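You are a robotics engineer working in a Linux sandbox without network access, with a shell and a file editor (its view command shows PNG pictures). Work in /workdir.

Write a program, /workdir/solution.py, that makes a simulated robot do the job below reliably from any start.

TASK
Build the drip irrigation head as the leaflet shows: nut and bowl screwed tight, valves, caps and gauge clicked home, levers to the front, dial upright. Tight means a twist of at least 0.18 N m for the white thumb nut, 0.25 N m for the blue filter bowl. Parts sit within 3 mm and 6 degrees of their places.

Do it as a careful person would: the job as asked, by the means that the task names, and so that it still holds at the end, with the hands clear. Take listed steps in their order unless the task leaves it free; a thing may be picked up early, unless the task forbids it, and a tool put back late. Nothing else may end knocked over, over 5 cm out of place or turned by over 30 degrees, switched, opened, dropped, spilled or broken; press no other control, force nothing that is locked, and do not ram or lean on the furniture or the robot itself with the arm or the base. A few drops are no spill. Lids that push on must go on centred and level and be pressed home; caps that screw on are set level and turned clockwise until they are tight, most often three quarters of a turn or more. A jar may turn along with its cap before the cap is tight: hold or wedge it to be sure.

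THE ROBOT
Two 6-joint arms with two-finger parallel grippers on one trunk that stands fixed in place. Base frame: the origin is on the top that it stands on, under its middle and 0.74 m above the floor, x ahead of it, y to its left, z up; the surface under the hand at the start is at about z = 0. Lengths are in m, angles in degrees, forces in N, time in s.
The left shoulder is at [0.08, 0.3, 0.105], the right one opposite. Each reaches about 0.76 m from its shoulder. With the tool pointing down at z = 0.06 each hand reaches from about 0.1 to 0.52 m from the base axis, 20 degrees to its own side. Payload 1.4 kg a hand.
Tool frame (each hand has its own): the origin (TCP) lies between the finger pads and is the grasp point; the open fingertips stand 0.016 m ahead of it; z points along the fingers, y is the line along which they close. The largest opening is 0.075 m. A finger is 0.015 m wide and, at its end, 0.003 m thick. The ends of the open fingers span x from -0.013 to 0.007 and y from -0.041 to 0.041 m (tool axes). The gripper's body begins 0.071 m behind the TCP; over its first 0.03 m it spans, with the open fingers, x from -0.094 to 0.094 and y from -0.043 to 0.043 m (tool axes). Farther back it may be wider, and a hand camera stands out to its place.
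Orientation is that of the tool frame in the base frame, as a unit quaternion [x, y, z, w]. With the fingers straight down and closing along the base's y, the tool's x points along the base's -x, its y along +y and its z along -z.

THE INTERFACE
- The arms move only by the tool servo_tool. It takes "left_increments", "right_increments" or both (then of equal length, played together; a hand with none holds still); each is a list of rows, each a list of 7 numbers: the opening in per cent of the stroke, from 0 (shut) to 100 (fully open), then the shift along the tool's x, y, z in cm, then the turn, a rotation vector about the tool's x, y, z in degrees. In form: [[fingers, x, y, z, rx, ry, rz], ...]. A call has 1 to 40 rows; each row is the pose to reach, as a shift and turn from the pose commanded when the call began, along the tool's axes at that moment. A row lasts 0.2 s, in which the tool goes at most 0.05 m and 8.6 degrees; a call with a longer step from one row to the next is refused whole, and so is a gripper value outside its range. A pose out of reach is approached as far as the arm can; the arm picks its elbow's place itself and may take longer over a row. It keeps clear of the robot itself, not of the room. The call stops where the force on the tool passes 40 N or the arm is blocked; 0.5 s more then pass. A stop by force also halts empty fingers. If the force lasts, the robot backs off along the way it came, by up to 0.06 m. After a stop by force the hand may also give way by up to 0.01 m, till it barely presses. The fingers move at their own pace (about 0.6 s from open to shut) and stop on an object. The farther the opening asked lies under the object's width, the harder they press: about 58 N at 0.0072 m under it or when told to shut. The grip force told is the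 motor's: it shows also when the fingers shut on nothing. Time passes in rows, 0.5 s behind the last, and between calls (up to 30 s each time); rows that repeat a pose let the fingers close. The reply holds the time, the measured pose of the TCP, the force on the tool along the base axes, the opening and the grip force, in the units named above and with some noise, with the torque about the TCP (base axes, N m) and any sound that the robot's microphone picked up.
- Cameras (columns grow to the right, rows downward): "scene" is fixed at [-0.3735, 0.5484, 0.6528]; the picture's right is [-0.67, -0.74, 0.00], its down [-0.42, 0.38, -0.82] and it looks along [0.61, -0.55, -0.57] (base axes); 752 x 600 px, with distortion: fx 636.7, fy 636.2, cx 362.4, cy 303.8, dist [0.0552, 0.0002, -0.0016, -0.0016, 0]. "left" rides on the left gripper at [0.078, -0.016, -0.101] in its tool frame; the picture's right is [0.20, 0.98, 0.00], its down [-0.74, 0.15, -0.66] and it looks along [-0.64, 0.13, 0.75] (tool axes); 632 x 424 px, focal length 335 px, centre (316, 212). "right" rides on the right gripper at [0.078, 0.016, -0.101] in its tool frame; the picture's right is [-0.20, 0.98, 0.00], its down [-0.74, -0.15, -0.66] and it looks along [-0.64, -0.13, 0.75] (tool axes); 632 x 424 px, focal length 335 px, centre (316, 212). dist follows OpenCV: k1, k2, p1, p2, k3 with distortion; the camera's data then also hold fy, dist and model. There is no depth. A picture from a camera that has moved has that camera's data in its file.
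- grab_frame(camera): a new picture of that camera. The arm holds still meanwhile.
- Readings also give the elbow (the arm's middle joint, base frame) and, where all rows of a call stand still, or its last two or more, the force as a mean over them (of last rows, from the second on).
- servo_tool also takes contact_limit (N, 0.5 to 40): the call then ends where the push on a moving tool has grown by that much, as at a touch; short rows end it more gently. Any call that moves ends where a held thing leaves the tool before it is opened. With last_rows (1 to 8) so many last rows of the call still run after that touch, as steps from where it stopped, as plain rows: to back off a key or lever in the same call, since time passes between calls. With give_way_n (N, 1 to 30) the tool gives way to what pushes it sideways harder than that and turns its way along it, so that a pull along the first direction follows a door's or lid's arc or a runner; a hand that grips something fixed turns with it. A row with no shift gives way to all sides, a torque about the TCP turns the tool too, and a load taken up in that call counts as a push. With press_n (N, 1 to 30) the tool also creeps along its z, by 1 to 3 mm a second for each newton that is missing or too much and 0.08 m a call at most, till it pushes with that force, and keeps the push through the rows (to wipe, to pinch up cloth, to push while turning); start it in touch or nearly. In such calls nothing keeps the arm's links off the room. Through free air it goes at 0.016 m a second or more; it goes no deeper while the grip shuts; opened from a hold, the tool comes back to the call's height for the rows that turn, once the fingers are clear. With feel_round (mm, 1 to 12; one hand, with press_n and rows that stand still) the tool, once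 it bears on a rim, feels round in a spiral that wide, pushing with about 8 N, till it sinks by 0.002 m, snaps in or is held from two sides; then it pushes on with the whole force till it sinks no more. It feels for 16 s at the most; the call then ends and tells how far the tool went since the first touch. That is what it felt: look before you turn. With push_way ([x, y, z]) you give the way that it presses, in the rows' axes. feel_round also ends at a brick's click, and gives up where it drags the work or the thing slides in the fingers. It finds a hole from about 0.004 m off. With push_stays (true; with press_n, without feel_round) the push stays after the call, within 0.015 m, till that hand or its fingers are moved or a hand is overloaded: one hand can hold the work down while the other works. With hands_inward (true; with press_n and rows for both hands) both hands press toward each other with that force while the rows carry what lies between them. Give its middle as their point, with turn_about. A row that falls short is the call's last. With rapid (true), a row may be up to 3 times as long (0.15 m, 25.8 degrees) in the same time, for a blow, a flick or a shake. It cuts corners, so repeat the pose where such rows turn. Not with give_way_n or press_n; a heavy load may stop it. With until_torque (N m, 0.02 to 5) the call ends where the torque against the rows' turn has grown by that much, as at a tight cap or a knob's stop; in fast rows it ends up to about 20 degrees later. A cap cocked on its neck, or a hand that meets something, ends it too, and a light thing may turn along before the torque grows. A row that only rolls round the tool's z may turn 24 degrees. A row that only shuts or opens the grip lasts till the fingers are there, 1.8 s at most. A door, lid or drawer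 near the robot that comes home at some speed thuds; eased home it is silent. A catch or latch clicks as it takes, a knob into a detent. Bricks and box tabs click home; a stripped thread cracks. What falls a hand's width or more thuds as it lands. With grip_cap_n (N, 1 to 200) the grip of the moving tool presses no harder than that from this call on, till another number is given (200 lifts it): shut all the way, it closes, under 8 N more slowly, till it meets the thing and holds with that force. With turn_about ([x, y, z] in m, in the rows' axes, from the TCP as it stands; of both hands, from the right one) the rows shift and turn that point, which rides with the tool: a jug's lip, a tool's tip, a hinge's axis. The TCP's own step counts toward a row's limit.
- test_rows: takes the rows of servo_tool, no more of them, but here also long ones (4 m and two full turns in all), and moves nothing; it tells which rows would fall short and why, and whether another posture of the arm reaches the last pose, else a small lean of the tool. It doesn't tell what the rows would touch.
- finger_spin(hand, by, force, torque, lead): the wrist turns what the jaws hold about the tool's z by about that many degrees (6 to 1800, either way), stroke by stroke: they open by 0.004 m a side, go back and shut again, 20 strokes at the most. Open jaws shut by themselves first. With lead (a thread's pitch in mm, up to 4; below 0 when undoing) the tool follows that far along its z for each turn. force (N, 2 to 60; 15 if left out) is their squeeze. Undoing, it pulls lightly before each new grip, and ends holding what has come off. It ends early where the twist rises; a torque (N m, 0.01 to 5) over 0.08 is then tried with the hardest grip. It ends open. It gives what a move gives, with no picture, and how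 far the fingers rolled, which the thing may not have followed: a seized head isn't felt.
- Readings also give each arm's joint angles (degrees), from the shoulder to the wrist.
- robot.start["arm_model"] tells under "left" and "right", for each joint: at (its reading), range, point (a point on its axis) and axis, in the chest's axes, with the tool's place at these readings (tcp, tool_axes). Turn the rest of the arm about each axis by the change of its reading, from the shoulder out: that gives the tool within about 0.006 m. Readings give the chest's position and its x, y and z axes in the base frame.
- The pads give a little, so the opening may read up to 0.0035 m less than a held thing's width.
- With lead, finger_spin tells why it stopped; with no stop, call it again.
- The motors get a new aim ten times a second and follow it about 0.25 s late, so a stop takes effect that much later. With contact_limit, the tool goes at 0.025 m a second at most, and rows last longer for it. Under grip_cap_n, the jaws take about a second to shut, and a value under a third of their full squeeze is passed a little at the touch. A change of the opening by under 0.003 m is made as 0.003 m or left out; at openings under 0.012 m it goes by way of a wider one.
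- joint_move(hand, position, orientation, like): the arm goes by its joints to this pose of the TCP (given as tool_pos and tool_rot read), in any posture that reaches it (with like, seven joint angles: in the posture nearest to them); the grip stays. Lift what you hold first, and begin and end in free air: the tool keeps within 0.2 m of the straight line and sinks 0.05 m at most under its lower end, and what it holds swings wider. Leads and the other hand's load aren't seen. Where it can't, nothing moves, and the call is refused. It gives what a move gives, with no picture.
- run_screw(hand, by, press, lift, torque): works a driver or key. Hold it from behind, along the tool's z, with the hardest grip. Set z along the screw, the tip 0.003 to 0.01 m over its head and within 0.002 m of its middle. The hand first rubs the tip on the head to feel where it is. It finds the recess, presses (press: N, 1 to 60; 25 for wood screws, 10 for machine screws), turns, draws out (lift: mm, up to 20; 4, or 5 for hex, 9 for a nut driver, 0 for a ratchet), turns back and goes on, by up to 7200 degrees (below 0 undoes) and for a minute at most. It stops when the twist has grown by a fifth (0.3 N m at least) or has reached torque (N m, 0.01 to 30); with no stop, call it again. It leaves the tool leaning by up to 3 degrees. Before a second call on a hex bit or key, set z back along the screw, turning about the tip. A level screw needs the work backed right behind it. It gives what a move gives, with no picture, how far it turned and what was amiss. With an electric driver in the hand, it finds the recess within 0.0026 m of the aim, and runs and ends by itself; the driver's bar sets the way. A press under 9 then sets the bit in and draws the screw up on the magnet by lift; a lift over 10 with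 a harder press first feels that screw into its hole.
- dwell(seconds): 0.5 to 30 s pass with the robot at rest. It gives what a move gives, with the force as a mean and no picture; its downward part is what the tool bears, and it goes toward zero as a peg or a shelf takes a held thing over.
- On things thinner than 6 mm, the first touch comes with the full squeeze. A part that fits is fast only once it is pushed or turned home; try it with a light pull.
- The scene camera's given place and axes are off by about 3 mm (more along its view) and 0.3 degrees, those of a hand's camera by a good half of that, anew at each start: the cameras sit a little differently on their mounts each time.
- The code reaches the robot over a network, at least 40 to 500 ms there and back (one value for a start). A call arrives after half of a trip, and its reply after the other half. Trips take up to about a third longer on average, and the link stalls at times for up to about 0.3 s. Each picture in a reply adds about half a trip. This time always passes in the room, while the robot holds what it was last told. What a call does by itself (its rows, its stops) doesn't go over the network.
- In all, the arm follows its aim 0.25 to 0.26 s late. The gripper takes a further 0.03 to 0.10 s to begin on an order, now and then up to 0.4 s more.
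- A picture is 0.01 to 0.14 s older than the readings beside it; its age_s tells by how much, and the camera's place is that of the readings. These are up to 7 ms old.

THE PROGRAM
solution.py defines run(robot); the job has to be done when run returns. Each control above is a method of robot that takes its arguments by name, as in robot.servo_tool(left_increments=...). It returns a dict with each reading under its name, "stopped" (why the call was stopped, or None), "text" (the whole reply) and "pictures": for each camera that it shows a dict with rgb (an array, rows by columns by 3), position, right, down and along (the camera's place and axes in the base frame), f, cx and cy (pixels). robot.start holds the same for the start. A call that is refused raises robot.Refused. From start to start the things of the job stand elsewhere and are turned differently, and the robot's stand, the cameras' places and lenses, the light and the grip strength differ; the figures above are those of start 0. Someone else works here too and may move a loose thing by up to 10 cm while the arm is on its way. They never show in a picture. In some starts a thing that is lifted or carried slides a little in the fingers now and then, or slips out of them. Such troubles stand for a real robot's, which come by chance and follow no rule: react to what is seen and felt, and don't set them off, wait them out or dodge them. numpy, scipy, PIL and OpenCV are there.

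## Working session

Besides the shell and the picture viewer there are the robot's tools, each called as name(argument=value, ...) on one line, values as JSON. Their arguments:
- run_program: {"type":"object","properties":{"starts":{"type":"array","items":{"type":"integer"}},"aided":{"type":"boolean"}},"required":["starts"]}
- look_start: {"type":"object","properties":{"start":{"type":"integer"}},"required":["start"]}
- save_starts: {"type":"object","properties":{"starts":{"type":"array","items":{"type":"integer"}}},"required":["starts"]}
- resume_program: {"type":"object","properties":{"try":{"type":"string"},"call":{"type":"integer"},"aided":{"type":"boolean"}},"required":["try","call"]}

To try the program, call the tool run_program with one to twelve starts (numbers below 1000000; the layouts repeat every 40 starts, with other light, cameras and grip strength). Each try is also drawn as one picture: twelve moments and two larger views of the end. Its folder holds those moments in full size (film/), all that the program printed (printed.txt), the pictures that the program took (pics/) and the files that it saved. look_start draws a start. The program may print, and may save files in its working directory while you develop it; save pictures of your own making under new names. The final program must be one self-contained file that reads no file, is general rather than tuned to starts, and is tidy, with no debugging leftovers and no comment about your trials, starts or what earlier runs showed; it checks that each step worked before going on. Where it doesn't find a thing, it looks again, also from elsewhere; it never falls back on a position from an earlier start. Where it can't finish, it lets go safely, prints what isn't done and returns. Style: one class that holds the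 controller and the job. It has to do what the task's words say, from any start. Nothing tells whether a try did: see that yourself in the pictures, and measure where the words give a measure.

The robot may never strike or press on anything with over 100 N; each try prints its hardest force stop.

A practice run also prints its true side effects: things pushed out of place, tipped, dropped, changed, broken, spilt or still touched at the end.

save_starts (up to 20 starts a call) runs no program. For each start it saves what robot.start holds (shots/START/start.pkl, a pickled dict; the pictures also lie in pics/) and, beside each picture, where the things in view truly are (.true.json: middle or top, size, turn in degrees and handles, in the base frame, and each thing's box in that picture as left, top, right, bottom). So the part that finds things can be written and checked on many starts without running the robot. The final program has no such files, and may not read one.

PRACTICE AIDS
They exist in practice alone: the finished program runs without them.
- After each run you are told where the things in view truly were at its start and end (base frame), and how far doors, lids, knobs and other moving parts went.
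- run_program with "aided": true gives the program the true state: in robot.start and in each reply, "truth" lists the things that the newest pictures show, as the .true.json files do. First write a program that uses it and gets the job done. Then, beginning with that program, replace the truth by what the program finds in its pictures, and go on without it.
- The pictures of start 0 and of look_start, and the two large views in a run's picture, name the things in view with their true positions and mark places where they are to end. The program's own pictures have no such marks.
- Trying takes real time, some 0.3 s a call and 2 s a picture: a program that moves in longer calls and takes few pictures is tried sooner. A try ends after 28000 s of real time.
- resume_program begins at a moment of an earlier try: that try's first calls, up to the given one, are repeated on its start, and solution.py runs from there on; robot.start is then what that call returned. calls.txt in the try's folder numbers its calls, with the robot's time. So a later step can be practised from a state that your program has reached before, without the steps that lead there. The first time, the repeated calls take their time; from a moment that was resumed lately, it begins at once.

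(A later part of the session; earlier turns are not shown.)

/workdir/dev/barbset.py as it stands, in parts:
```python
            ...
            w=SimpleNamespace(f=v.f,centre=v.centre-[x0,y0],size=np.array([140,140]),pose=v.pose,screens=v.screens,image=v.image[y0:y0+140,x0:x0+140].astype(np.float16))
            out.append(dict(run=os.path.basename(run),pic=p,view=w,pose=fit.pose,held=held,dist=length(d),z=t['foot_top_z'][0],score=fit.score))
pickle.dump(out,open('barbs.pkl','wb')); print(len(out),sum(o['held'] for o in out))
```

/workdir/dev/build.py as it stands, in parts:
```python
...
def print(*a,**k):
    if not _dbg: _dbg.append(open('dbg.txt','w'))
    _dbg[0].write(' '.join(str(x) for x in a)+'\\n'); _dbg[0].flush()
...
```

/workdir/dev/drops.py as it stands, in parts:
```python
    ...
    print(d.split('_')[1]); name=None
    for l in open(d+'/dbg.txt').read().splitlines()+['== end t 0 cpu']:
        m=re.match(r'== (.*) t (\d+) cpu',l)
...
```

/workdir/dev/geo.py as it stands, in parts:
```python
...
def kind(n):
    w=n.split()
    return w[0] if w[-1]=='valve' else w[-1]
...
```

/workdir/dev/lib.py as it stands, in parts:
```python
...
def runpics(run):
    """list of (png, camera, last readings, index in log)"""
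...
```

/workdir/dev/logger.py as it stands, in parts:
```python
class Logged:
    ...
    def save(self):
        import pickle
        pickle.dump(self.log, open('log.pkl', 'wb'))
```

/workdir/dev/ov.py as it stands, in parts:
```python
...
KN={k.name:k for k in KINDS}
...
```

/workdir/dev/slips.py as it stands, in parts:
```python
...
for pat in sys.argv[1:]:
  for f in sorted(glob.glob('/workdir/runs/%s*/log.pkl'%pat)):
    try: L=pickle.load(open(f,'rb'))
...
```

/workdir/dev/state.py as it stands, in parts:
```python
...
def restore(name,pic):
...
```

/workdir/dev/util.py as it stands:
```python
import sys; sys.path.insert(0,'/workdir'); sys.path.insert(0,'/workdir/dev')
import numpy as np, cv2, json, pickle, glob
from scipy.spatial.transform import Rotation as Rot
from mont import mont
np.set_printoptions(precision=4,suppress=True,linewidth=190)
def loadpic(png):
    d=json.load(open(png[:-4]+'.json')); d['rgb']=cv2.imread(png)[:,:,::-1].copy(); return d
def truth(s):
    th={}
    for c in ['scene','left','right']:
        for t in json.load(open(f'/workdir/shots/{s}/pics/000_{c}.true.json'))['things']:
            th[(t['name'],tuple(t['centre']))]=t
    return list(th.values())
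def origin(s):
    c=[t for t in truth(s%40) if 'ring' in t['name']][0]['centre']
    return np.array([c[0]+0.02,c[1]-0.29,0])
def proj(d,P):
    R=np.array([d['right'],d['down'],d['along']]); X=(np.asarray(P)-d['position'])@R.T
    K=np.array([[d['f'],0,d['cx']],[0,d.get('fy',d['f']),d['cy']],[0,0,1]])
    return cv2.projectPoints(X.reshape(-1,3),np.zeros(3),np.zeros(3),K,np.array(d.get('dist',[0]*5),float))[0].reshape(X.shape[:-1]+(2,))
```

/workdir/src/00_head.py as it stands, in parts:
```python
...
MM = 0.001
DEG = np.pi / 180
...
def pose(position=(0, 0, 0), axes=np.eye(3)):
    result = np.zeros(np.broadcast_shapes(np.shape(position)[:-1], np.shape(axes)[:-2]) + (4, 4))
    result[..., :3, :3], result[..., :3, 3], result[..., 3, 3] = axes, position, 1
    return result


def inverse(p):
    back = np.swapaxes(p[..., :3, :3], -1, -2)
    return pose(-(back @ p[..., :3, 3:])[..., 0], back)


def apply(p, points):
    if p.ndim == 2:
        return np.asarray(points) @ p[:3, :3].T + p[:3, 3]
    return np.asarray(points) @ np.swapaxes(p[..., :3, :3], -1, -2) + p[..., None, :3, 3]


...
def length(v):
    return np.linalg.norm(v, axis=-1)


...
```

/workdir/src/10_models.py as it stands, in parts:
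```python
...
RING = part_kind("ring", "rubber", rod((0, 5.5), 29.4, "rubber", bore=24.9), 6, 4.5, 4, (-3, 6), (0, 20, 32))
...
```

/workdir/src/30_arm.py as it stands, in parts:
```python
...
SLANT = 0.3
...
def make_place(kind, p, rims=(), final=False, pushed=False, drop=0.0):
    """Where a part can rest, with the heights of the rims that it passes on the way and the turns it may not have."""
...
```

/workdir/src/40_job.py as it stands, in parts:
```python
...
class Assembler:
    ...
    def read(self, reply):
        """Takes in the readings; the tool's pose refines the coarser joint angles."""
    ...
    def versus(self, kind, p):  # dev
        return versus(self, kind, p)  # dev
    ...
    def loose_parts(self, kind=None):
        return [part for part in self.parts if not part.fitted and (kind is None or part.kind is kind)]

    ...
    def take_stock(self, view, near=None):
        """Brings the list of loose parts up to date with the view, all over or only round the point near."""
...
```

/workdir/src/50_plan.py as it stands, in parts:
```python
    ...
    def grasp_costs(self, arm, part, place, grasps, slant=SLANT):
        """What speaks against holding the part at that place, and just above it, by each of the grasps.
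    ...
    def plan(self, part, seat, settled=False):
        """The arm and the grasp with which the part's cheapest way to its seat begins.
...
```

```bash
cd /workdir/dev && cat > fell.py <<'E'
"""fell.py RUN: where dropped parts truly came to lie (bench frame)"""
from lib import *
import re
for f in sorted(glob.glob('/workdir/runs/%s*/log.pkl'%sys.argv[1])):
    run=os.path.dirname(f); pics,L=runpics(run)
    ring=[t for t in L[0][2]['truth'] if 'ring' in t['name']]
    if not ring: ring=[t for n,k,r in L for t in (r.get('truth') or []) if 'ring' in t['name']]
    o=np.array([ring[0]['centre'][0]+0.02,ring[0]['centre'][1]-0.29,0])
    for m in re.finditer(r'DROP (.*) t (\d+) (\[.*\])',open(run+'/dbg.txt').read()):
        name,t=m.group(1),float(m.group(2)); key=name.split()
        def mine(tr): return [x for x in tr or [] if x['name'].split()[-1]==key[-1] and (len(key)==1 or x['name'].split()[0]==key[0])]
        before={x['name']:x for p,c,r,i in pics if r['t']<t for x in mine(L[i][2].get('truth'))}
        out='-'
        for p,c,r,i in pics:
            if r['t']>t+3:
                new=[x for x in mine(L[i][2].get('truth')) if x['name'] not in before or length(np.array(x['centre'])-before[x['name']]['centre'])>0.004]
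                if new:
                    x=new[0]; out='%s tilt %.0f yaw %.0f foot %.0f pic %s'%(((x['centre']-o)/MM).round(0),x['tilt'],x['yaw'],x['foot_top_z'][0]/MM,os.path.basename(p)[:3]); break
                if r['t']>t+150: break
        print(run[-3:],name,int(t),m.group(3).replace('.',''),'->',out)
E
OMP_NUM_THREADS=1 python3 fell.py 037 | grep -v "^... ring" | cut -c1-130
```

```text
280 pack 223 [-23 109 158] -> [366. 145.   7.] tilt 0 yaw -106 foot 0 pic 140
280 pack 308 [ 30 137 186] -> [366. 145.   7.] tilt 0 yaw -106 foot 0 pic 187
280 pack 418 [  0 135 126] -> [  0. 135. 107.] tilt 180 yaw 112 foot 100 pic 238
280 nut 1418 [ 13 263 171] -> [160. 301.  20.] tilt 32 yaw 107 foot 3 pic 622
280 bowl 2106 [  6 483  49] -> [-145.   40.   29.] tilt 91 yaw -176 foot -6 pic 890
281 gauge 94 [133 -44 156] -> [ 41. -83.  29.] tilt 180 yaw -47 foot 7 pic 072
281 red valve 184 [ 101 -159  158] -> [  83. -225.   10.] tilt 90 yaw -138 foot -7 pic 122
281 blue valve 380 [ -2 -74  71] -> [-19. -67.  85.] tilt 21 yaw -93 foot 45 pic 232
281 yellow valve 878 [ 129 -320   18] -> [ 124. -318.   56.] tilt 1 yaw -111 foot 22 pic 481
281 green valve 922 [   1 -176   91] -> [ -11. -178.   86.] tilt 7 yaw -92 foot 49 pic 515
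281 head 1379 [ -21 -272   81] -> [ -78. -157.   16.] tilt 0 yaw -78 foot 0 pic 745
281 head 1458 [  24 -219  210] -> [  0. -20. 116.] tilt 1 yaw 0 foot 100 pic 787
282 pack 385 [-202  192   80] -> [304. 349.   7.] tilt 0 yaw 112 foot 0 pic 228
282 pack 465 [  1 133 150] -> [304. 349.   7.] tilt 0 yaw 112 foot 0 pic 273
282 pack 792 [ 83 418 131] -> [ 97. 420.   7.] tilt 0 yaw -173 foot 0 pic 452
282 nut 946 [  2 131 146] -> [-1168. -1651.  -722.] tilt 90 yaw 11 foot -741 pic 539
282 bowl 1536 [ 46 126 190] -> [172. 233.  29.] tilt 91 yaw 73 foot -6 pic 822
282 bowl 1576 [119 251  44] -> [165. 235.  29.] tilt 91 yaw 73 foot -6 pic 844
283 gauge 87 [-0 49 58] -> [ 0. 50. 68.] tilt 2 yaw -93 foot 45 pic 062
283 red valve 119 [ 130 -255   16] -> [ 127. -255.   68.] tilt 1 yaw -92 foot 34 pic 088
283 blue valve 170 [ -3 -71  76] -> [-18. -72.  86.] tilt 18 yaw -91 foot 47 pic 132
283 yellow valve 631 [ 127 -284  152] -> [   9. -264.   10.] tilt 90 yaw 46 foot -7 pic 375
283 green valve 800 [ 138 -189   93] -> [  55. -135.   11.] tilt 90 yaw -21 foot -2 pic 471
283 head 1002 [ -5 -44 205] -> [-162. -196.   13.] tilt 90 yaw 0 foot -3 pic 606
283 head 1069 [  29 -199  160] -> [-162. -196.   13.] tilt 90 yaw 0 foot -3 pic 647
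283 head 1150 [ 150 -213  207] -> [-162. -196.   13.] tilt 90 yaw 0 foot -3 pic 695
284 pack 215 [-104   71   22] -> [-137.  132.    7.] tilt 0 yaw -84 foot 0 pic 130
284 pack 283 [-103   66   11] -> [-137.  132.    7.] tilt 0 yaw -84 foot 0 pic 170
284 pack 383 [  4 133 161] -> [  0. 135. 107.] tilt 0 yaw -73 foot 100 pic 221
284 nut 955 [ 67 279 102] -> [ 55. 283.   8.] tilt 0 yaw -170 foot 0 pic 551
284 nut 983 [ 55 284   3] -> [ -3. 135. 166.] tilt 1 yaw 160 foot 158 pic 563
284 bowl 1025 [100 186 219] -> [223.  74.  29.] tilt 91 yaw 141 foot -13 pic 588
284 bowl 1066 [ 43 133 182] -> [164.  91.  29.] tilt 91 yaw -97 foot -5 pic 607
304 pack 178 [  4 134 159] -> [210. -75.   7.] tilt 0 yaw 168 foot 0 pic 115
304 pack 483 [ -0 135 141] -> [210. -75.   7.] tilt 0 yaw 168 foot 0 pic 296
304 pack 786 [-17 138 209] -> [-135.  197.    7.] tilt 180 yaw 73 foot 0 pic 464
304 nut 964 [ -5 138 197] -> [-102.  294.    8.] tilt 180 yaw 34 foot 0 pic 561
304 nut 1004 [-95 300  55] -> [-96. 301.  18.] tilt 90 yaw -44 foot -4 pic 584
304 bowl 1290 [  0 133 134] -> [  0. 135. 121.] tilt 0 yaw 134 foot 65 pic 760
305 gauge 140 [146 -34  95] -> [211.  -5.  31.] tilt 145 yaw 21 foot -3 pic 087
305 red valve 580 [  3 -18  63] -> [-71. -13.  10.] tilt 92 yaw -75 foot -9 pic 292
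305 blue valve 730 [ -1 -71  65] -> [ -8. -72.  82.] tilt 1 yaw -90 foot 48 pic 388
305 yellow valve 784 [   1 -122   83] -> [ -15. -128.   86.] tilt 16 yaw -90 foot 48 pic 419
305 green valve 1282 [   1 -176  105] -> [ -12. -178.   86.] tilt 9 yaw -89 foot 49 pic 651
305 head 1796 [-106 -184   27] -> [ -95. -163.   13.] tilt 89 yaw -35 foot -6 pic 890
305 head 1870 [ 133 -286   42] -> [ -95. -163.   13.] tilt 89 yaw -35 foot -6 pic 935
306 pack 257 [ -1 133 141] -> [-119.  344.    7.] tilt 0 yaw 168 foot 0 pic 175
306 pack 574 [ -1 135 134] -> [-119.  344.    7.] tilt 0 yaw 168 foot 0 pic 364
306 pack 1007 [-79 206 110] -> [-80. 203.   7.] tilt 0 yaw -95 foot 0 pic 636
306 nut 1126 [ 53 323  10] -> [  2. 138. 157.] tilt 1 yaw 162 foot 149 pic 705
306 bowl 1182 [ -22 -287  190] -> [  16. -278.   29.] tilt 91 yaw 103 foot -8 pic 738
306 bowl 1232 [ -39 -296  136] -> [  15. -282.   29.] tilt 91 yaw 104 foot -11 pic 765
310 pack 284 [-171  289   20] -> [267. 281.   7.] tilt 0 yaw 165 foot 0 pic 172
310 pack 368 [-66 -54 163] -> [267. 281.   7.] tilt 0 yaw 165 foot 0 pic 214
310 pack 483 [-84 -65  20] -> [  0. 135.  93.] tilt 0 yaw 144 foot 86 pic 274
310 nut 647 [119 436 195] -> [144. 469.   8.] tilt 0 yaw -53 foot 0 pic 358
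310 nut 687 [ 96 233 196] -> [101. 221.   8.] tilt 0 yaw -70 foot 0 pic 376
310 bowl 1048 [141 188 311] -> [-16. 496.  29.] tilt 91 yaw 27 foot -6 pic 591
310 bowl 1120 [-286  336   67] -> [-248.  369.   29.] tilt 91 yaw -60 foot -4 pic 623
313 gauge 113 [ 1 52 70] -> [-124.   54.   22.] tilt 180 yaw -93 foot 0 pic 079
313 gauge 186 [ 129 -165  294] -> [ 200. -140.   17.] tilt 57 yaw -31 foot -22 pic 111
313 red valve 261 [ 133 -254   82] -> [  70. -224.   10.] tilt 90 yaw 6 foot -7 pic 154
313 blue valve 387 [ 93 -99 102] -> [  64. -183.   10.] tilt 88 yaw -117 foot -8 pic 233
313 yellow valve 548 [   2 -122   95] -> [-121.  -44.   10.] tilt 90 yaw -71 foot -7 pic 327
313 green valve 755 [ 133 -190   57] -> [  57. -266.   10.] tilt 90 yaw 105 foot -7 pic 437
313 head 1183 [ -1 -21 110] -> [ -46. -294.   13.] tilt 90 yaw 132 foot 0 pic 660
313 head 1224 [  -3 -376    8] -> [ -46. -294.   13.] tilt 90 yaw 132 foot 0 pic 674
313 head 1275 [ -86 -183  112] -> [ -46. -294.   13.] tilt 90 yaw 132 foot 0 pic 706
313 head 1526 [ -88 -125   30] -> [   0. -124.  116.] tilt 1 yaw -179 foot 100 pic 823
317 gauge 84 [130 -45   9] -> [-4. 47. 86.] tilt 2 yaw -90 foot 63 pic 061
317 red valve 136 [ 130 -253    9] -> [ 123. -254.   73.] tilt 1 yaw -90 foot 38 pic 101
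317 blue valve 204 [ -4 -73  69] -> [  69. -105.   10.] tilt 93 yaw 106 foot -9 pic 158
317 yellow valve 673 [  -1 -124   76] -> [ -11. -125.   87.] tilt 6 yaw -89 foot 51 pic 395
317 green valve 722 [  -2 -172   76] -> [-170. -112.    9.] tilt 90 yaw -8 foot -6 pic 430
317 head 786 [ -5 -23 160] -> [ -87. -112.   13.] tilt 90 yaw -54 foot -5 pic 466
317 head 854 [ -23 -139  221] -> [ -87. -112.   13.] tilt 90 yaw -54 foot -5 pic 504
```

```bash
cd /workdir/dev && cat > pp.py <<'E'
"""pp.py cols scale RUN_startS:pic ... : pictures by number"""
from lib import *
from PIL import Image,ImageDraw
cols,sc=int(sys.argv[1]),float(sys.argv[2]); sel=[]
for a in sys.argv[3:]:
    run,ps=a.split(':')
    for p in ps.split(','): sel.append((run[-3:],glob.glob('/workdir/runs/%s/pics/%03d_*.png'%(run,int(p)))[0]))
W,H=int(632*sc),int(424*sc); im=Image.new('RGB',(W*cols,H*((len(sel)+cols-1)//cols)))
for i,(s,f) in enumerate(sel):
    p=Image.open(f).convert('RGB').resize((W,H),Image.LANCZOS); ImageDraw.Draw(p).text((3,3),'%s %s'%(s,os.path.basename(f)[:-4]),fill=(255,255,0)); im.paste(p,(W*(i%cols),H*(i//cols)))
im.save('/workdir/v/a.png'); print(len(sel))
E
OMP_NUM_THREADS=1 python3 pp.py 3 0.8 037_start281:72 037_start313:111 037_start305:87 037_start317:158,430 037_start280:622
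```

```text
6
```

View /workdir/v/a.png

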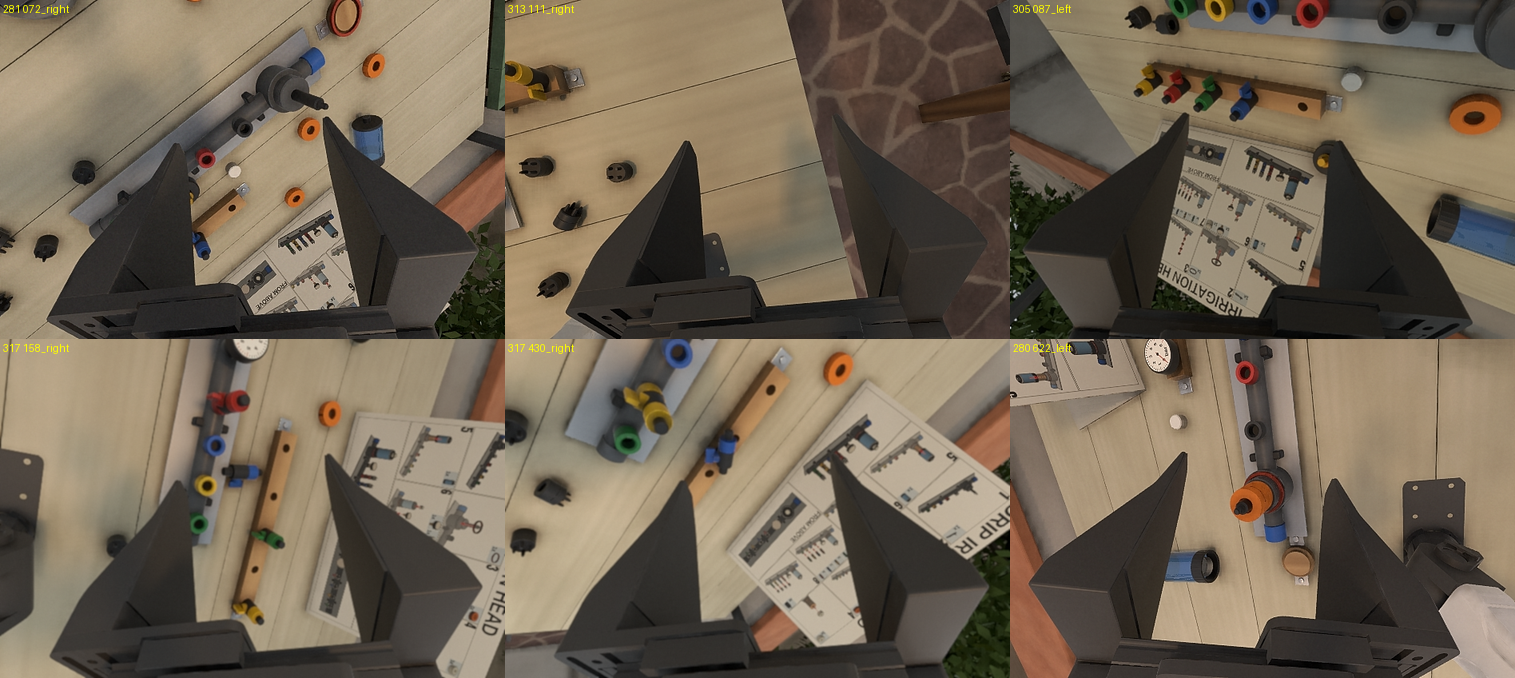

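```bash
cd /workdir && grep -n "DROP blue" -A16 runs/037_start317/dbg.txt | cut -c1-200; echo; grep -n "DROP gauge t 140" -A12 runs/037_start305/dbg.txt | cut -c1-200; grep -n "DROP head t 1870" -A50 runs/037_start305/dbg.txt | grep -v "look\|load" | cut -c1-200 | head -30
```

```text
42:DROP blue valve t 204 [ -4. -73.  69.]
43-Trouble: the blue valve slipped out of the fingers.
44-  seen blue valve q 2.9 turn_known True | T d=[-1. -0.  2.] yaw 106 tilt 93 z -9
45-  plan right 18.5 lean 12 change [-3.77 -2.26 -4.5  -0.84  3.19  0.74]
46-  at grasp [-0.04  1.31  0.79  0.07 -0.52 -0.5 ] -0.19999999999999996
47-  load 0.63 3.6 [ 0.48 -0.77 -1.74  1.41  2.44 -1.08] slid 0.63 [ 0.59 -0.76 -2.04  1.47  2.65 -1.14] | T d=[-0.  1.  1.] yaw 108 tilt 93 z 18
48-  load 0.69 2.7 [ 0.73 -0.15 -2.21 -0.08  2.66 -0.21] slid 0.69 [ 0.83 -0.14 -2.48 -0.13  2.81 -0.22] | T d=[-1. -0. -1.] yaw 122 tilt 91 z 16
49-  to spare [  97.63 -556.57   11.2 ] lean 15
50-  down [-0.75 -0.22  1.92 -0.15  0.43  0.1 ] 7.5 | T d=[-1.  0.  2.] yaw 123 tilt 91 z -8
51-    look right score 0.00 n 0 reach 6 surprise 0.0 moved [-0.  0.  0.  0.  0.  0.]
52-  seen blue valve q 2.5 turn_known True | T d=[ 2.  1. -0.] yaw 120 tilt 90 z -7
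53-  plan right 10.2 lean 46 change [ 1.25 -2.19 -1.61  5.15  1.68 -0.54]
54-  at grasp [-1.46 -1.56 -0.48  0.09  0.1  -0.41] 0.30000000000000027
55-    look right score 0.00 n 0 reach 7 surprise 0.0 moved [0. 0. 0. 0. 0. 0.]
56-  load 0.36 0.8 [-0.19  0.19 -0.27 -1.45  0.05  1.46] slid 0.36 [-0.05  0.18 -0.79 -1.26 -0.1   1.33] | T d=[-0.  0. -1.] yaw 117 tilt 90 z 23
57-  load 0.11 1.2 [-0.87  0.13 -0.47  0.03 -0.03  0.03] slid 0.12 [-0.42  0.03 -0.34  0.    0.61  0.  ] | T d=[ 10. -21.   9.] yaw -15 tilt 58 z 42
58-  to spare [ 398.83 -200.97    8.  ] lean 45

13:DROP gauge t 140 [146. -34.  95.]
14-Trouble: the gauge slipped out of the fingers.
15-    look right score 0.00 n 0 reach 10 surprise 0.0 moved [-0.  0.  0.  0.  0.  0.]
16-    look right score 0.40 n 18 reach 8 surprise 0.4 moved [-0.  0. -0.  0.  0.  0.]
17-Trouble: the gauge does not show clearly.
18-    look right score 0.59 n 22 reach 8 surprise 0.5 moved [ 0.  0. -0.  0.  0.  0.]
19-Trouble: the gauge does not show clearly.
20-    look right score 0.68 n 36 reach 6 surprise 0.9 moved [ 0. -0.  0.  0.  0.  0.]
21-    look right score 0.00 n 5 reach 6 surprise 0.0 moved [ 0. -0.  0.  0.  0.  0.]
22-    look left score 0.00 n 0 reach 7 surprise 0.0 moved [-0.  0. -0.  0.  0.  0.]
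23-    look left score 0.00 n 0 reach 7 surprise 0.0 moved [ 0.  0. -0.  0.  0.  0.]
24-    look left score 0.00 n 0 reach 7 surprise 0.0 moved [ 0.  0. -0.  0.  0.  0.]
25-    look left score 0.00 n 0 reach 7 surprise 0.0 moved [-0.  0. -0.  0.  0.  0.]
267:DROP head t 1870 [ 133. -286.   42.]
268-  down [ 8.46 -2.15 18.18 -3.83 -2.95 -0.75] 14.7 | T d=[ 3. 10.  1.] yaw 31 tilt 3 z 22
269-  down [11.44 -2.63 18.17 -3.29 -3.56 -0.62] 13.0 | T d=[5. 8. 0.] yaw 32 tilt 2 z 22
270-  down [12.35 -3.4  17.7  -3.16 -4.3  -0.85] 15.1 | T d=[6. 7. 0.] yaw 31 tilt 1 z 22
271-Trouble: the head does not come down to its place.
273-  to spare [ 397.57 -271.44   22.  ] lean 53
274-  down [ 0.15 -0.2  20.65 -7.07 -0.78  1.83] 21.0 | T d=[-7. 12.  1.] yaw 35 tilt 5 z 22
275-  down [ 0.23 -0.72 20.52 -5.62 -1.53  1.4 ] 20.1 | T d=[-7. 11.  1.] yaw 35 tilt 4 z 22
276-  down [ 0.74 -0.96 20.07 -5.65 -1.85  1.32] 21.0 | T d=[-6. 11.  1.] yaw 35 tilt 4 z 22
277-Trouble: the head does not come down to its place.
280-  to spare [ 396.77 -206.44   22.  ] lean 35
281-  down [ 4.49 -0.38 20.28 -1.01 -1.27 -0.66] 20.9 | T d=[  4. -27.   4.] yaw -177 tilt 33 z 22
282-  down [ 4.2   0.21 20.94  1.   -2.21 -1.23] 22.1 | T d=[  4. -27.   4.] yaw -177 tilt 31 z 22
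283-  down [ 4.5   0.21 20.67  0.99 -2.35 -1.15] 22.4 | T d=[  4. -27.   4.] yaw -177 tilt 32 z 22
284-Trouble: the head does not come down to its place.
286-  to spare [ 397.57 -271.44   22.  ] lean 35
287-  down [-7.19  2.15 21.99  4.05  2.56 -3.92] 22.6 | T d=[ -9. -22.   4.] yaw -180 tilt 30 z 21
288-  down [-8.11  4.14 21.44  2.69  1.16 -2.23] 23.9 | T d=[ -9. -21.   4.] yaw -178 tilt 32 z 21
289-  down [-8.14  4.65 21.16  2.45  0.92 -1.85] 24.1 | T d=[ -9. -21.   4.] yaw -178 tilt 33 z 21
290-Trouble: the head does not come down to its place.
292-  to spare [ 395.89 -134.45   22.  ] lean 35
293-  down [-2.34  1.28 20.37  3.85  1.78 -2.39] 21.0 | T d=[ -4. -24.   4.] yaw 180 tilt 37 z 21
294-  down [-2.84  2.57 20.45  3.77  0.98 -2.05] 22.0 | T d=[ -4. -24.   4.] yaw 180 tilt 37 z 21
295-  down [-3.02  3.34 20.09  3.48  0.72 -1.78] 23.2 | T d=[ -4. -23.   4.] yaw 180 tilt 38 z 21
296-Trouble: the head does not come down to its place.
298-  to spare [ 398.36 -336.43   22.  ] lean 35
299-  down [-0.53 -3.5  12.99 -5.68 -0.89  2.61] 18.3 | T d=[ -1. -31.   2.] yaw -177 tilt 50 z 20
300-  down [ 1.44 -3.55 14.6  -1.62 -1.75 -0.32] 18.1 | T d=[ -0. -32.   2.] yaw -180 tilt 47 z 20
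301-  down [ 1.5  -1.53 13.52 -0.67 -1.61 -0.56] 19.1 | T d=[ -0. -30.   2.] yaw 179 tilt 51 z 20
302-Trouble: the head does not show clearly.
```

```bash
cd /workdir && sed -n 1,174p src/30_arm.py | grep -n "^def \|^[A-Z_]* *[,=]" ; sed -n '/^def hand_balls/,/^def link_balls/p' src/30_arm.py; grep -n "^def " src/20_vision.py src/25_find.py src/10_models.py; sed -n '/^def fit_model/,$p' src/20_vision.py
```

```text
5:JOINT_AXES = (2, 1, 1, 1, 0, 2)
6:LINKS = np.array([[20, 0, 0], [0, 0, 264], [-60, 0, 245], [0, 0, 74], [0, 0, 0], [44, 0, 166.3]]) * MM
7:LOWEST = np.array([-120, -80, 14, -87, -85, -117]) * DEG
8:HIGHEST = np.array([120, 110, 172, 87, 85, 117]) * DEG
9:EASY_RANGE = np.array([[-116, -42, 35, -83, -81, -113], [116, 106, 168, 83, 81, 113]]) * DEG
10:STIFFNESS = np.array([80, 80, 80, 10, 10, 10.0])
11:FRICTION = np.array([0.35, 0.9, 0.85, 0.65, 0.6, 0.55]) * DEG
12:RUN_UP = np.array([0.6, 1.0, 1.0, 1.0, 0.8, 0.8]) * DEG
13:BACKLASH = 0.15 * DEG
14:FLEX = 0.3 * MM
15:STROKE = 0.075
16:PADS = np.array([0, 0, 8]) * MM
17:TIPS = np.array([0, 0, 13.3]) * MM
18:FINGERTIP_BALLS = 18
19:GUARD_ROOM = 0.013
20:SLANT = 0.3
21:SPINS = np.arange(0, 360, 15) * DEG
22:SEEK = np.vstack([np.zeros((2, 3)), 0.002 * heading(np.arange(5) * 144 * DEG)])
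23:UNITS = np.r_[[MM] * 3, [DEG] * 3]  # dev
27:ERROR_SPREAD = np.r_[np.array([1.2, 1.5, 1.5, 2.5, 2.5, 3]) * DEG, np.array([0.01, 0.1, 0.1, 0.4, 0.4, 0.4]) * DEG,
30:UNEXPLAINED = spread([0.5 * MM] * 3, [0.12 * DEG] * 3)
33:def forward(base, q):
44:def backward(base, tool):
61:def jacobian(base, q, pivot=None):
68:def raised(q, angle):
73:def parked_posture(arm, swing=55 * DEG):
77:def room_in_joints(q):
82:def error_causes(q, play):
93:def true_angles(errors, q, play):
97:def camera_model(arm, q, play, pivot):
110:def calibrate(arm):
130:def hand_balls(gap, side):
144:def link_balls(points):
151:def guard_room(arm, other, q, gap):
172:def hull_planes(points):
def hand_balls(gap, side):
    """Balls (x, y, z and radius, in the tool frame) that cover the fingers, the gripper and its camera."""
    finger = [(x, y, z, r) for z, y, r, xs in ((12.5, 1.5, 1.5, (-5, 0, 5.5)), (5, 2, 2.5, (-10, -3, 4.5)),
                                              (-4, 3, 3.5, (-17, -7, 3.5)), (-18, 4.5, 5, (-26, -12, 2)),
                                              (-34, 7.5, 8, (-36, -18, -1)), (-52, 11, 11.5, (-48, -26, -4)))
              for x in xs]
    balls = [(x, sign * (y + gap / 2 / MM), z, r) for x, y, z, r in finger for sign in (-1, 1)]
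    balls += [(x, y, -82, 16) for x in (-79, -47, -14) for y in (-28, 0, 28)]
    balls += [(-95, y, -68, 10) for y in (-36, -12, 12, 36)]
    balls += [(-44, 0, z, 36) for z in (-110, -140)]
    balls += [(80, -16 * side, -104, 21), (48, -11 * side, -108, 12), (20, -6 * side, -108, 12)]
    return np.array(balls) * MM


def link_balls(points):
src/20_vision.py:4:def make_view(picture):
src/20_vision.py:21:def project(view, points):
src/20_vision.py:26:def rays(view, pixels):
src/20_vision.py:31:def on_plane(view, pixels, height):
src/20_vision.py:37:def inside(view, pixels, margin=3):
src/20_vision.py:41:def sample(image, pixels):
src/20_vision.py:47:def cast(solids, eye, ways):
src/20_vision.py:86:def screen_depth(view, ways):
src/20_vision.py:98:def outline_points(solid, eye, step):
src/20_vision.py:129:def colour_code(log_rgb):
src/20_vision.py:134:def expected_edges(view, solids, others=None, spacing=4.0):
src/20_vision.py:173:def agreement(step, change):
src/20_vision.py:181:def trace_edges(view, edges, pixels, reach):
src/20_vision.py:203:def edge_slopes(view, points, normals, pivot):
src/20_vision.py:211:def edge_scores(view, edges, place, coarse):
src/20_vision.py:224:def lattice(*spans):
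src/20_vision.py:228:def best_shift(view, edges, reach):
src/20_vision.py:237:def fit_model(view, shape, guess, covariance, others=None, search=0, reaches=(6, 4, 2.5, 2)):
src/20_vision.py:280:def best_fit(fits):
src/25_find.py:5:def search_bench(view, shape, seeds, span, others, covariance):
src/25_find.py:21:def pixel_grid(view, stride):
src/25_find.py:25:def hidden_by(view, solids, stride=6):
src/25_find.py:35:def in_sight(view, points, solids):
src/25_find.py:42:def match_leaflet(views, places):
src/25_find.py:58:def find_leaflet(views, masks, bench):
src/10_models.py:12:def rod(span, radius, colour, at=(0, 0), bore=0.0, axis=2, traced=True):
src/10_models.py:20:def block(xs, ys, zs, colour, traced=True):
src/10_models.py:27:def joined(*shapes):
src/10_models.py:31:def placed(shape, p):
src/10_models.py:38:def in_shadow(shape):
src/10_models.py:45:def beam(start, end, radius, colour="black"):
src/10_models.py:53:def distance_to(solids, points, limit=0.09):
src/10_models.py:71:def distance_to_line(start, end, points):
src/10_models.py:106:def lowest_point(shape):
src/10_models.py:113:def part_kind(name, colour, shape, height, width, grip, free, rests, turns=0, squeeze=200, rolls=(0,), racked=False):
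src/10_models.py:129:def valve_kind(colour):
src/10_models.py:137:def ring_poses(foot, ways):
def fit_model(view, shape, guess, covariance, others=None, search=0, reaches=(6, 4, 2.5, 2)):
    """The pose near the guess at which the shape's edges match the picture.

    The covariance tells how far the guess may be off, as a twist about its origin. With search,
    the best shift within so many pixels is taken first.
    """
    stiffness = np.linalg.inv(covariance)
    found = SimpleNamespace(pose=guess, score=0.0, count=0, information=np.zeros((6, 6)), surprise=0.0)
    for reach in ((None,) if search else ()) + tuple(reaches):
        edges = expected_edges(view, placed(shape, found.pose), others, 4.0 if reach else 3.0)
        if len(edges.points) < 8:
            found.score, found.count = 0.0, len(edges.points)
            return found
        pixels = project(view, edges.points)
        if reach is None:
            offset = edges.normals @ best_shift(view, edges, int(search))
            strength, scale = np.ones(len(offset)), 1e3
        else:
            offset, strength = trace_edges(view, edges, pixels, reach)
            scale = 0.35 + 0.2 * reach
        targets = pixels + offset[:, None] * edges.normals
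        local = apply(inverse(found.pose), edges.points)
        noise = (0.6 if reach and reach < 3 else 1.2 if reach else 4.0) * max(1.0, np.sqrt(len(local) / 150))
        for iteration in range(5):
            points = apply(found.pose, local)
            miss = ((targets - project(view, points)) * edges.normals).sum(1)
            width = scale * (3.0, 2.0, 1.4, 1.0, 1.0)[iteration]
            weight = strength * (strength > 0.15) / (1 + (miss / width) ** 2) ** 2 / noise ** 2
            slopes = edge_slopes(view, points, edges.normals, found.pose[:3, 3])
            found.information = slopes.T @ (slopes * weight[:, None])
            drift = twist_between(guess, found.pose)
            found.pose = nudged(found.pose, np.linalg.solve(found.information + stiffness,
                                                            slopes.T @ (weight * miss) - stiffness @ drift))
        merit = np.minimum(np.linalg.norm(edges.change, axis=1), 0.6)
        match = np.minimum(strength / 0.6, 1) * np.exp(-0.5 * (miss / 0.9) ** 2)
        found.score, found.count = float(match @ merit / merit.sum()), len(local)
        found.edges, found.match, found.miss = edges, match, miss  # dev
    found.drift = drift = twist_between(guess, found.pose)
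    found.surprise = float(np.sqrt(drift @ stiffness @ drift))
    found.covariance = np.linalg.inv(found.information + stiffness)  # dev
    return found


def best_fit(fits):
    return max(fits, key=lambda fit: fit.score)
```

```bash
cd /workdir/dev && cat > why.py <<'E'
"""why.py RUN pic kind: plan for the nearest such part, with the first-grasp costs"""
from state import *
import time
for a in sys.argv[1:]:
    run,pic,name=a.split(':'); A,arm,v=restore(run,int(pic)); kind=KN[name.replace('_',' ')]
    A.take_stock(v)
    seat=[s for s in A.seats if s.kind is kind and not s.done][0]
    for part in A.loose_parts(kind):
        g,own=A.grasps[kind.name]; here=make_place(kind,part.pose); t0=time.time()
        slant=0.51 if kind is RING or abs(part.pose[2,2])<0.6 else SLANT
        first=np.array([A.grasp_costs(r,part,here,g,slant)+own for r in A.arms])
        p=A.plan(part,seat)
        print(a,(apply(inverse(A.bench)@part.pose,kind.middle)/MM).round(0),'tilt %.0f'%(np.arccos(part.pose[2,2])/DEG),'q %.1f'%part.quality,'first',np.isfinite(first).sum((1,2)),first.min((1,2)).round(1),'plan %.1f'%p.cost,len(p.places),'%.1fs'%(time.time()-t0),A.versus(kind,part.pose))
    print('  leaflet',(apply(inverse(A.bench),A.leaflet['centre'])/MM).round(0).tolist())
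E
grep -n "cannot be gripped" -B3 ../runs/037_start313/dbg.txt | head -8 | cut -c1-150; OMP_NUM_THREADS=1 python3 - <<'E'
from lib import *
for run,t0,t1 in (('037_start281',94,170),('037_start313',186,250),('037_start317',722,770),('037_start305',140,260)):
    pics,L=runpics('/workdir/runs/'+run); print(run,[(os.path.basename(f)[:3],round(r['t'])) for f,c,r,i in pics if t0<r['t']<t1])
E
```

```text
19-    look right score 0.67 n 35 reach 14 surprise 1.2 moved [0. 0. 0. 0. 0. 0.]
20-    look right score 0.00 n 0 reach 14 surprise 0.0 moved [-0. -0.  0.  0.  0.  0.]
21-    look right score 0.58 n 36 reach 13 surprise 0.2 moved [ 0. -0.  0.  0.  0.  0.]
22:Trouble: the gauge cannot be gripped where it lies.
23:Trouble: the gauge cannot be gripped where it lies.
24:Trouble: the gauge cannot be gripped where it lies.
25:Trouble: the gauge cannot be gripped where it lies.
26:Trouble: the gauge cannot be gripped where it lies.
037_start281 [('072', 106), ('074', 110), ('077', 115), ('079', 120), ('082', 126), ('084', 131), ('087', 136), ('089', 141), ('092', 144), ('094', 148), ('097', 153), ('099', 157), ('102', 161)]
037_start313 [('111', 202), ('113', 205), ('116', 208), ('118', 211), ('120', 215), ('123', 220), ('125', 224), ('127', 228), ('130', 232), ('132', 236), ('134', 240), ('138', 249)]
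037_start317 [('430', 732), ('432', 736), ('434', 739), ('436', 742), ('438', 745), ('440', 748), ('443', 751), ('445', 753), ('447', 756), ('449', 759)]
037_start305 [('087', 155), ('089', 161), ('093', 179), ('095', 182), ('099', 187), ('101', 190), ('103', 193), ('106', 204), ('108', 207), ('111', 213), ('114', 217), ('116', 221), ('118', 224), ('120', 228), ('123', 230), ('125', 235), ('127', 239), ('129', 242), ('132', 248), ('135', 256), ('137', 259)]
```

```bash
cd /workdir/dev && OMP_NUM_THREADS=1 python3 why.py 037_start281:74:gauge 037_start281:77:gauge 037_start313:118:gauge 037_start313:120:gauge 037_start317:432:green_valve 037_start317:434:green_valve 037_start305:89:gauge 2>&1 | cut -c1-220; OMP_NUM_THREADS=1 python3 pp.py 3 0.8 037_start281:74 037_start313:118,120 037_start305:89,93 037_start317:434
```

```text
  leaflet [[363.0, -63.0, 134.0], [446.0, -63.0, 111.0], [389.0, -63.0, 8.0]]
037_start281:77:gauge [ 46. -83.  22.] tilt 180 q 0.9 first [0 0] [inf inf] plan inf 1 0.4s 
  leaflet [[363.0, -63.0, 134.0], [446.0, -63.0, 111.0], [389.0, -63.0, 8.0]]
  leaflet [[300.0, -185.0, 133.0], [381.0, -168.0, 110.0], [325.0, -180.0, 7.0]]
037_start313:120:gauge [ 200. -140.   17.] tilt 57 q 1.6 first [0 0] [inf inf] plan inf 1 0.1s 
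  leaflet [[300.0, -185.0, 133.0], [381.0, -168.0, 110.0], [325.0, -180.0, 7.0]]
  leaflet [[364.0, -148.0, 133.0], [447.0, -144.0, 109.0], [389.0, -146.0, 6.0]]
  leaflet [[364.0, -148.0, 133.0], [447.0, -144.0, 109.0], [389.0, -146.0, 6.0]]
037_start305:89:gauge [224.  -8.  22.] tilt 180 q 1.0 first [ 9 22] [3.7 2.5] plan 21.5 146 3.1s 
  leaflet [[327.0, -191.0, 131.0], [409.0, -188.0, 107.0], [351.0, -191.0, 5.0]]
6
```

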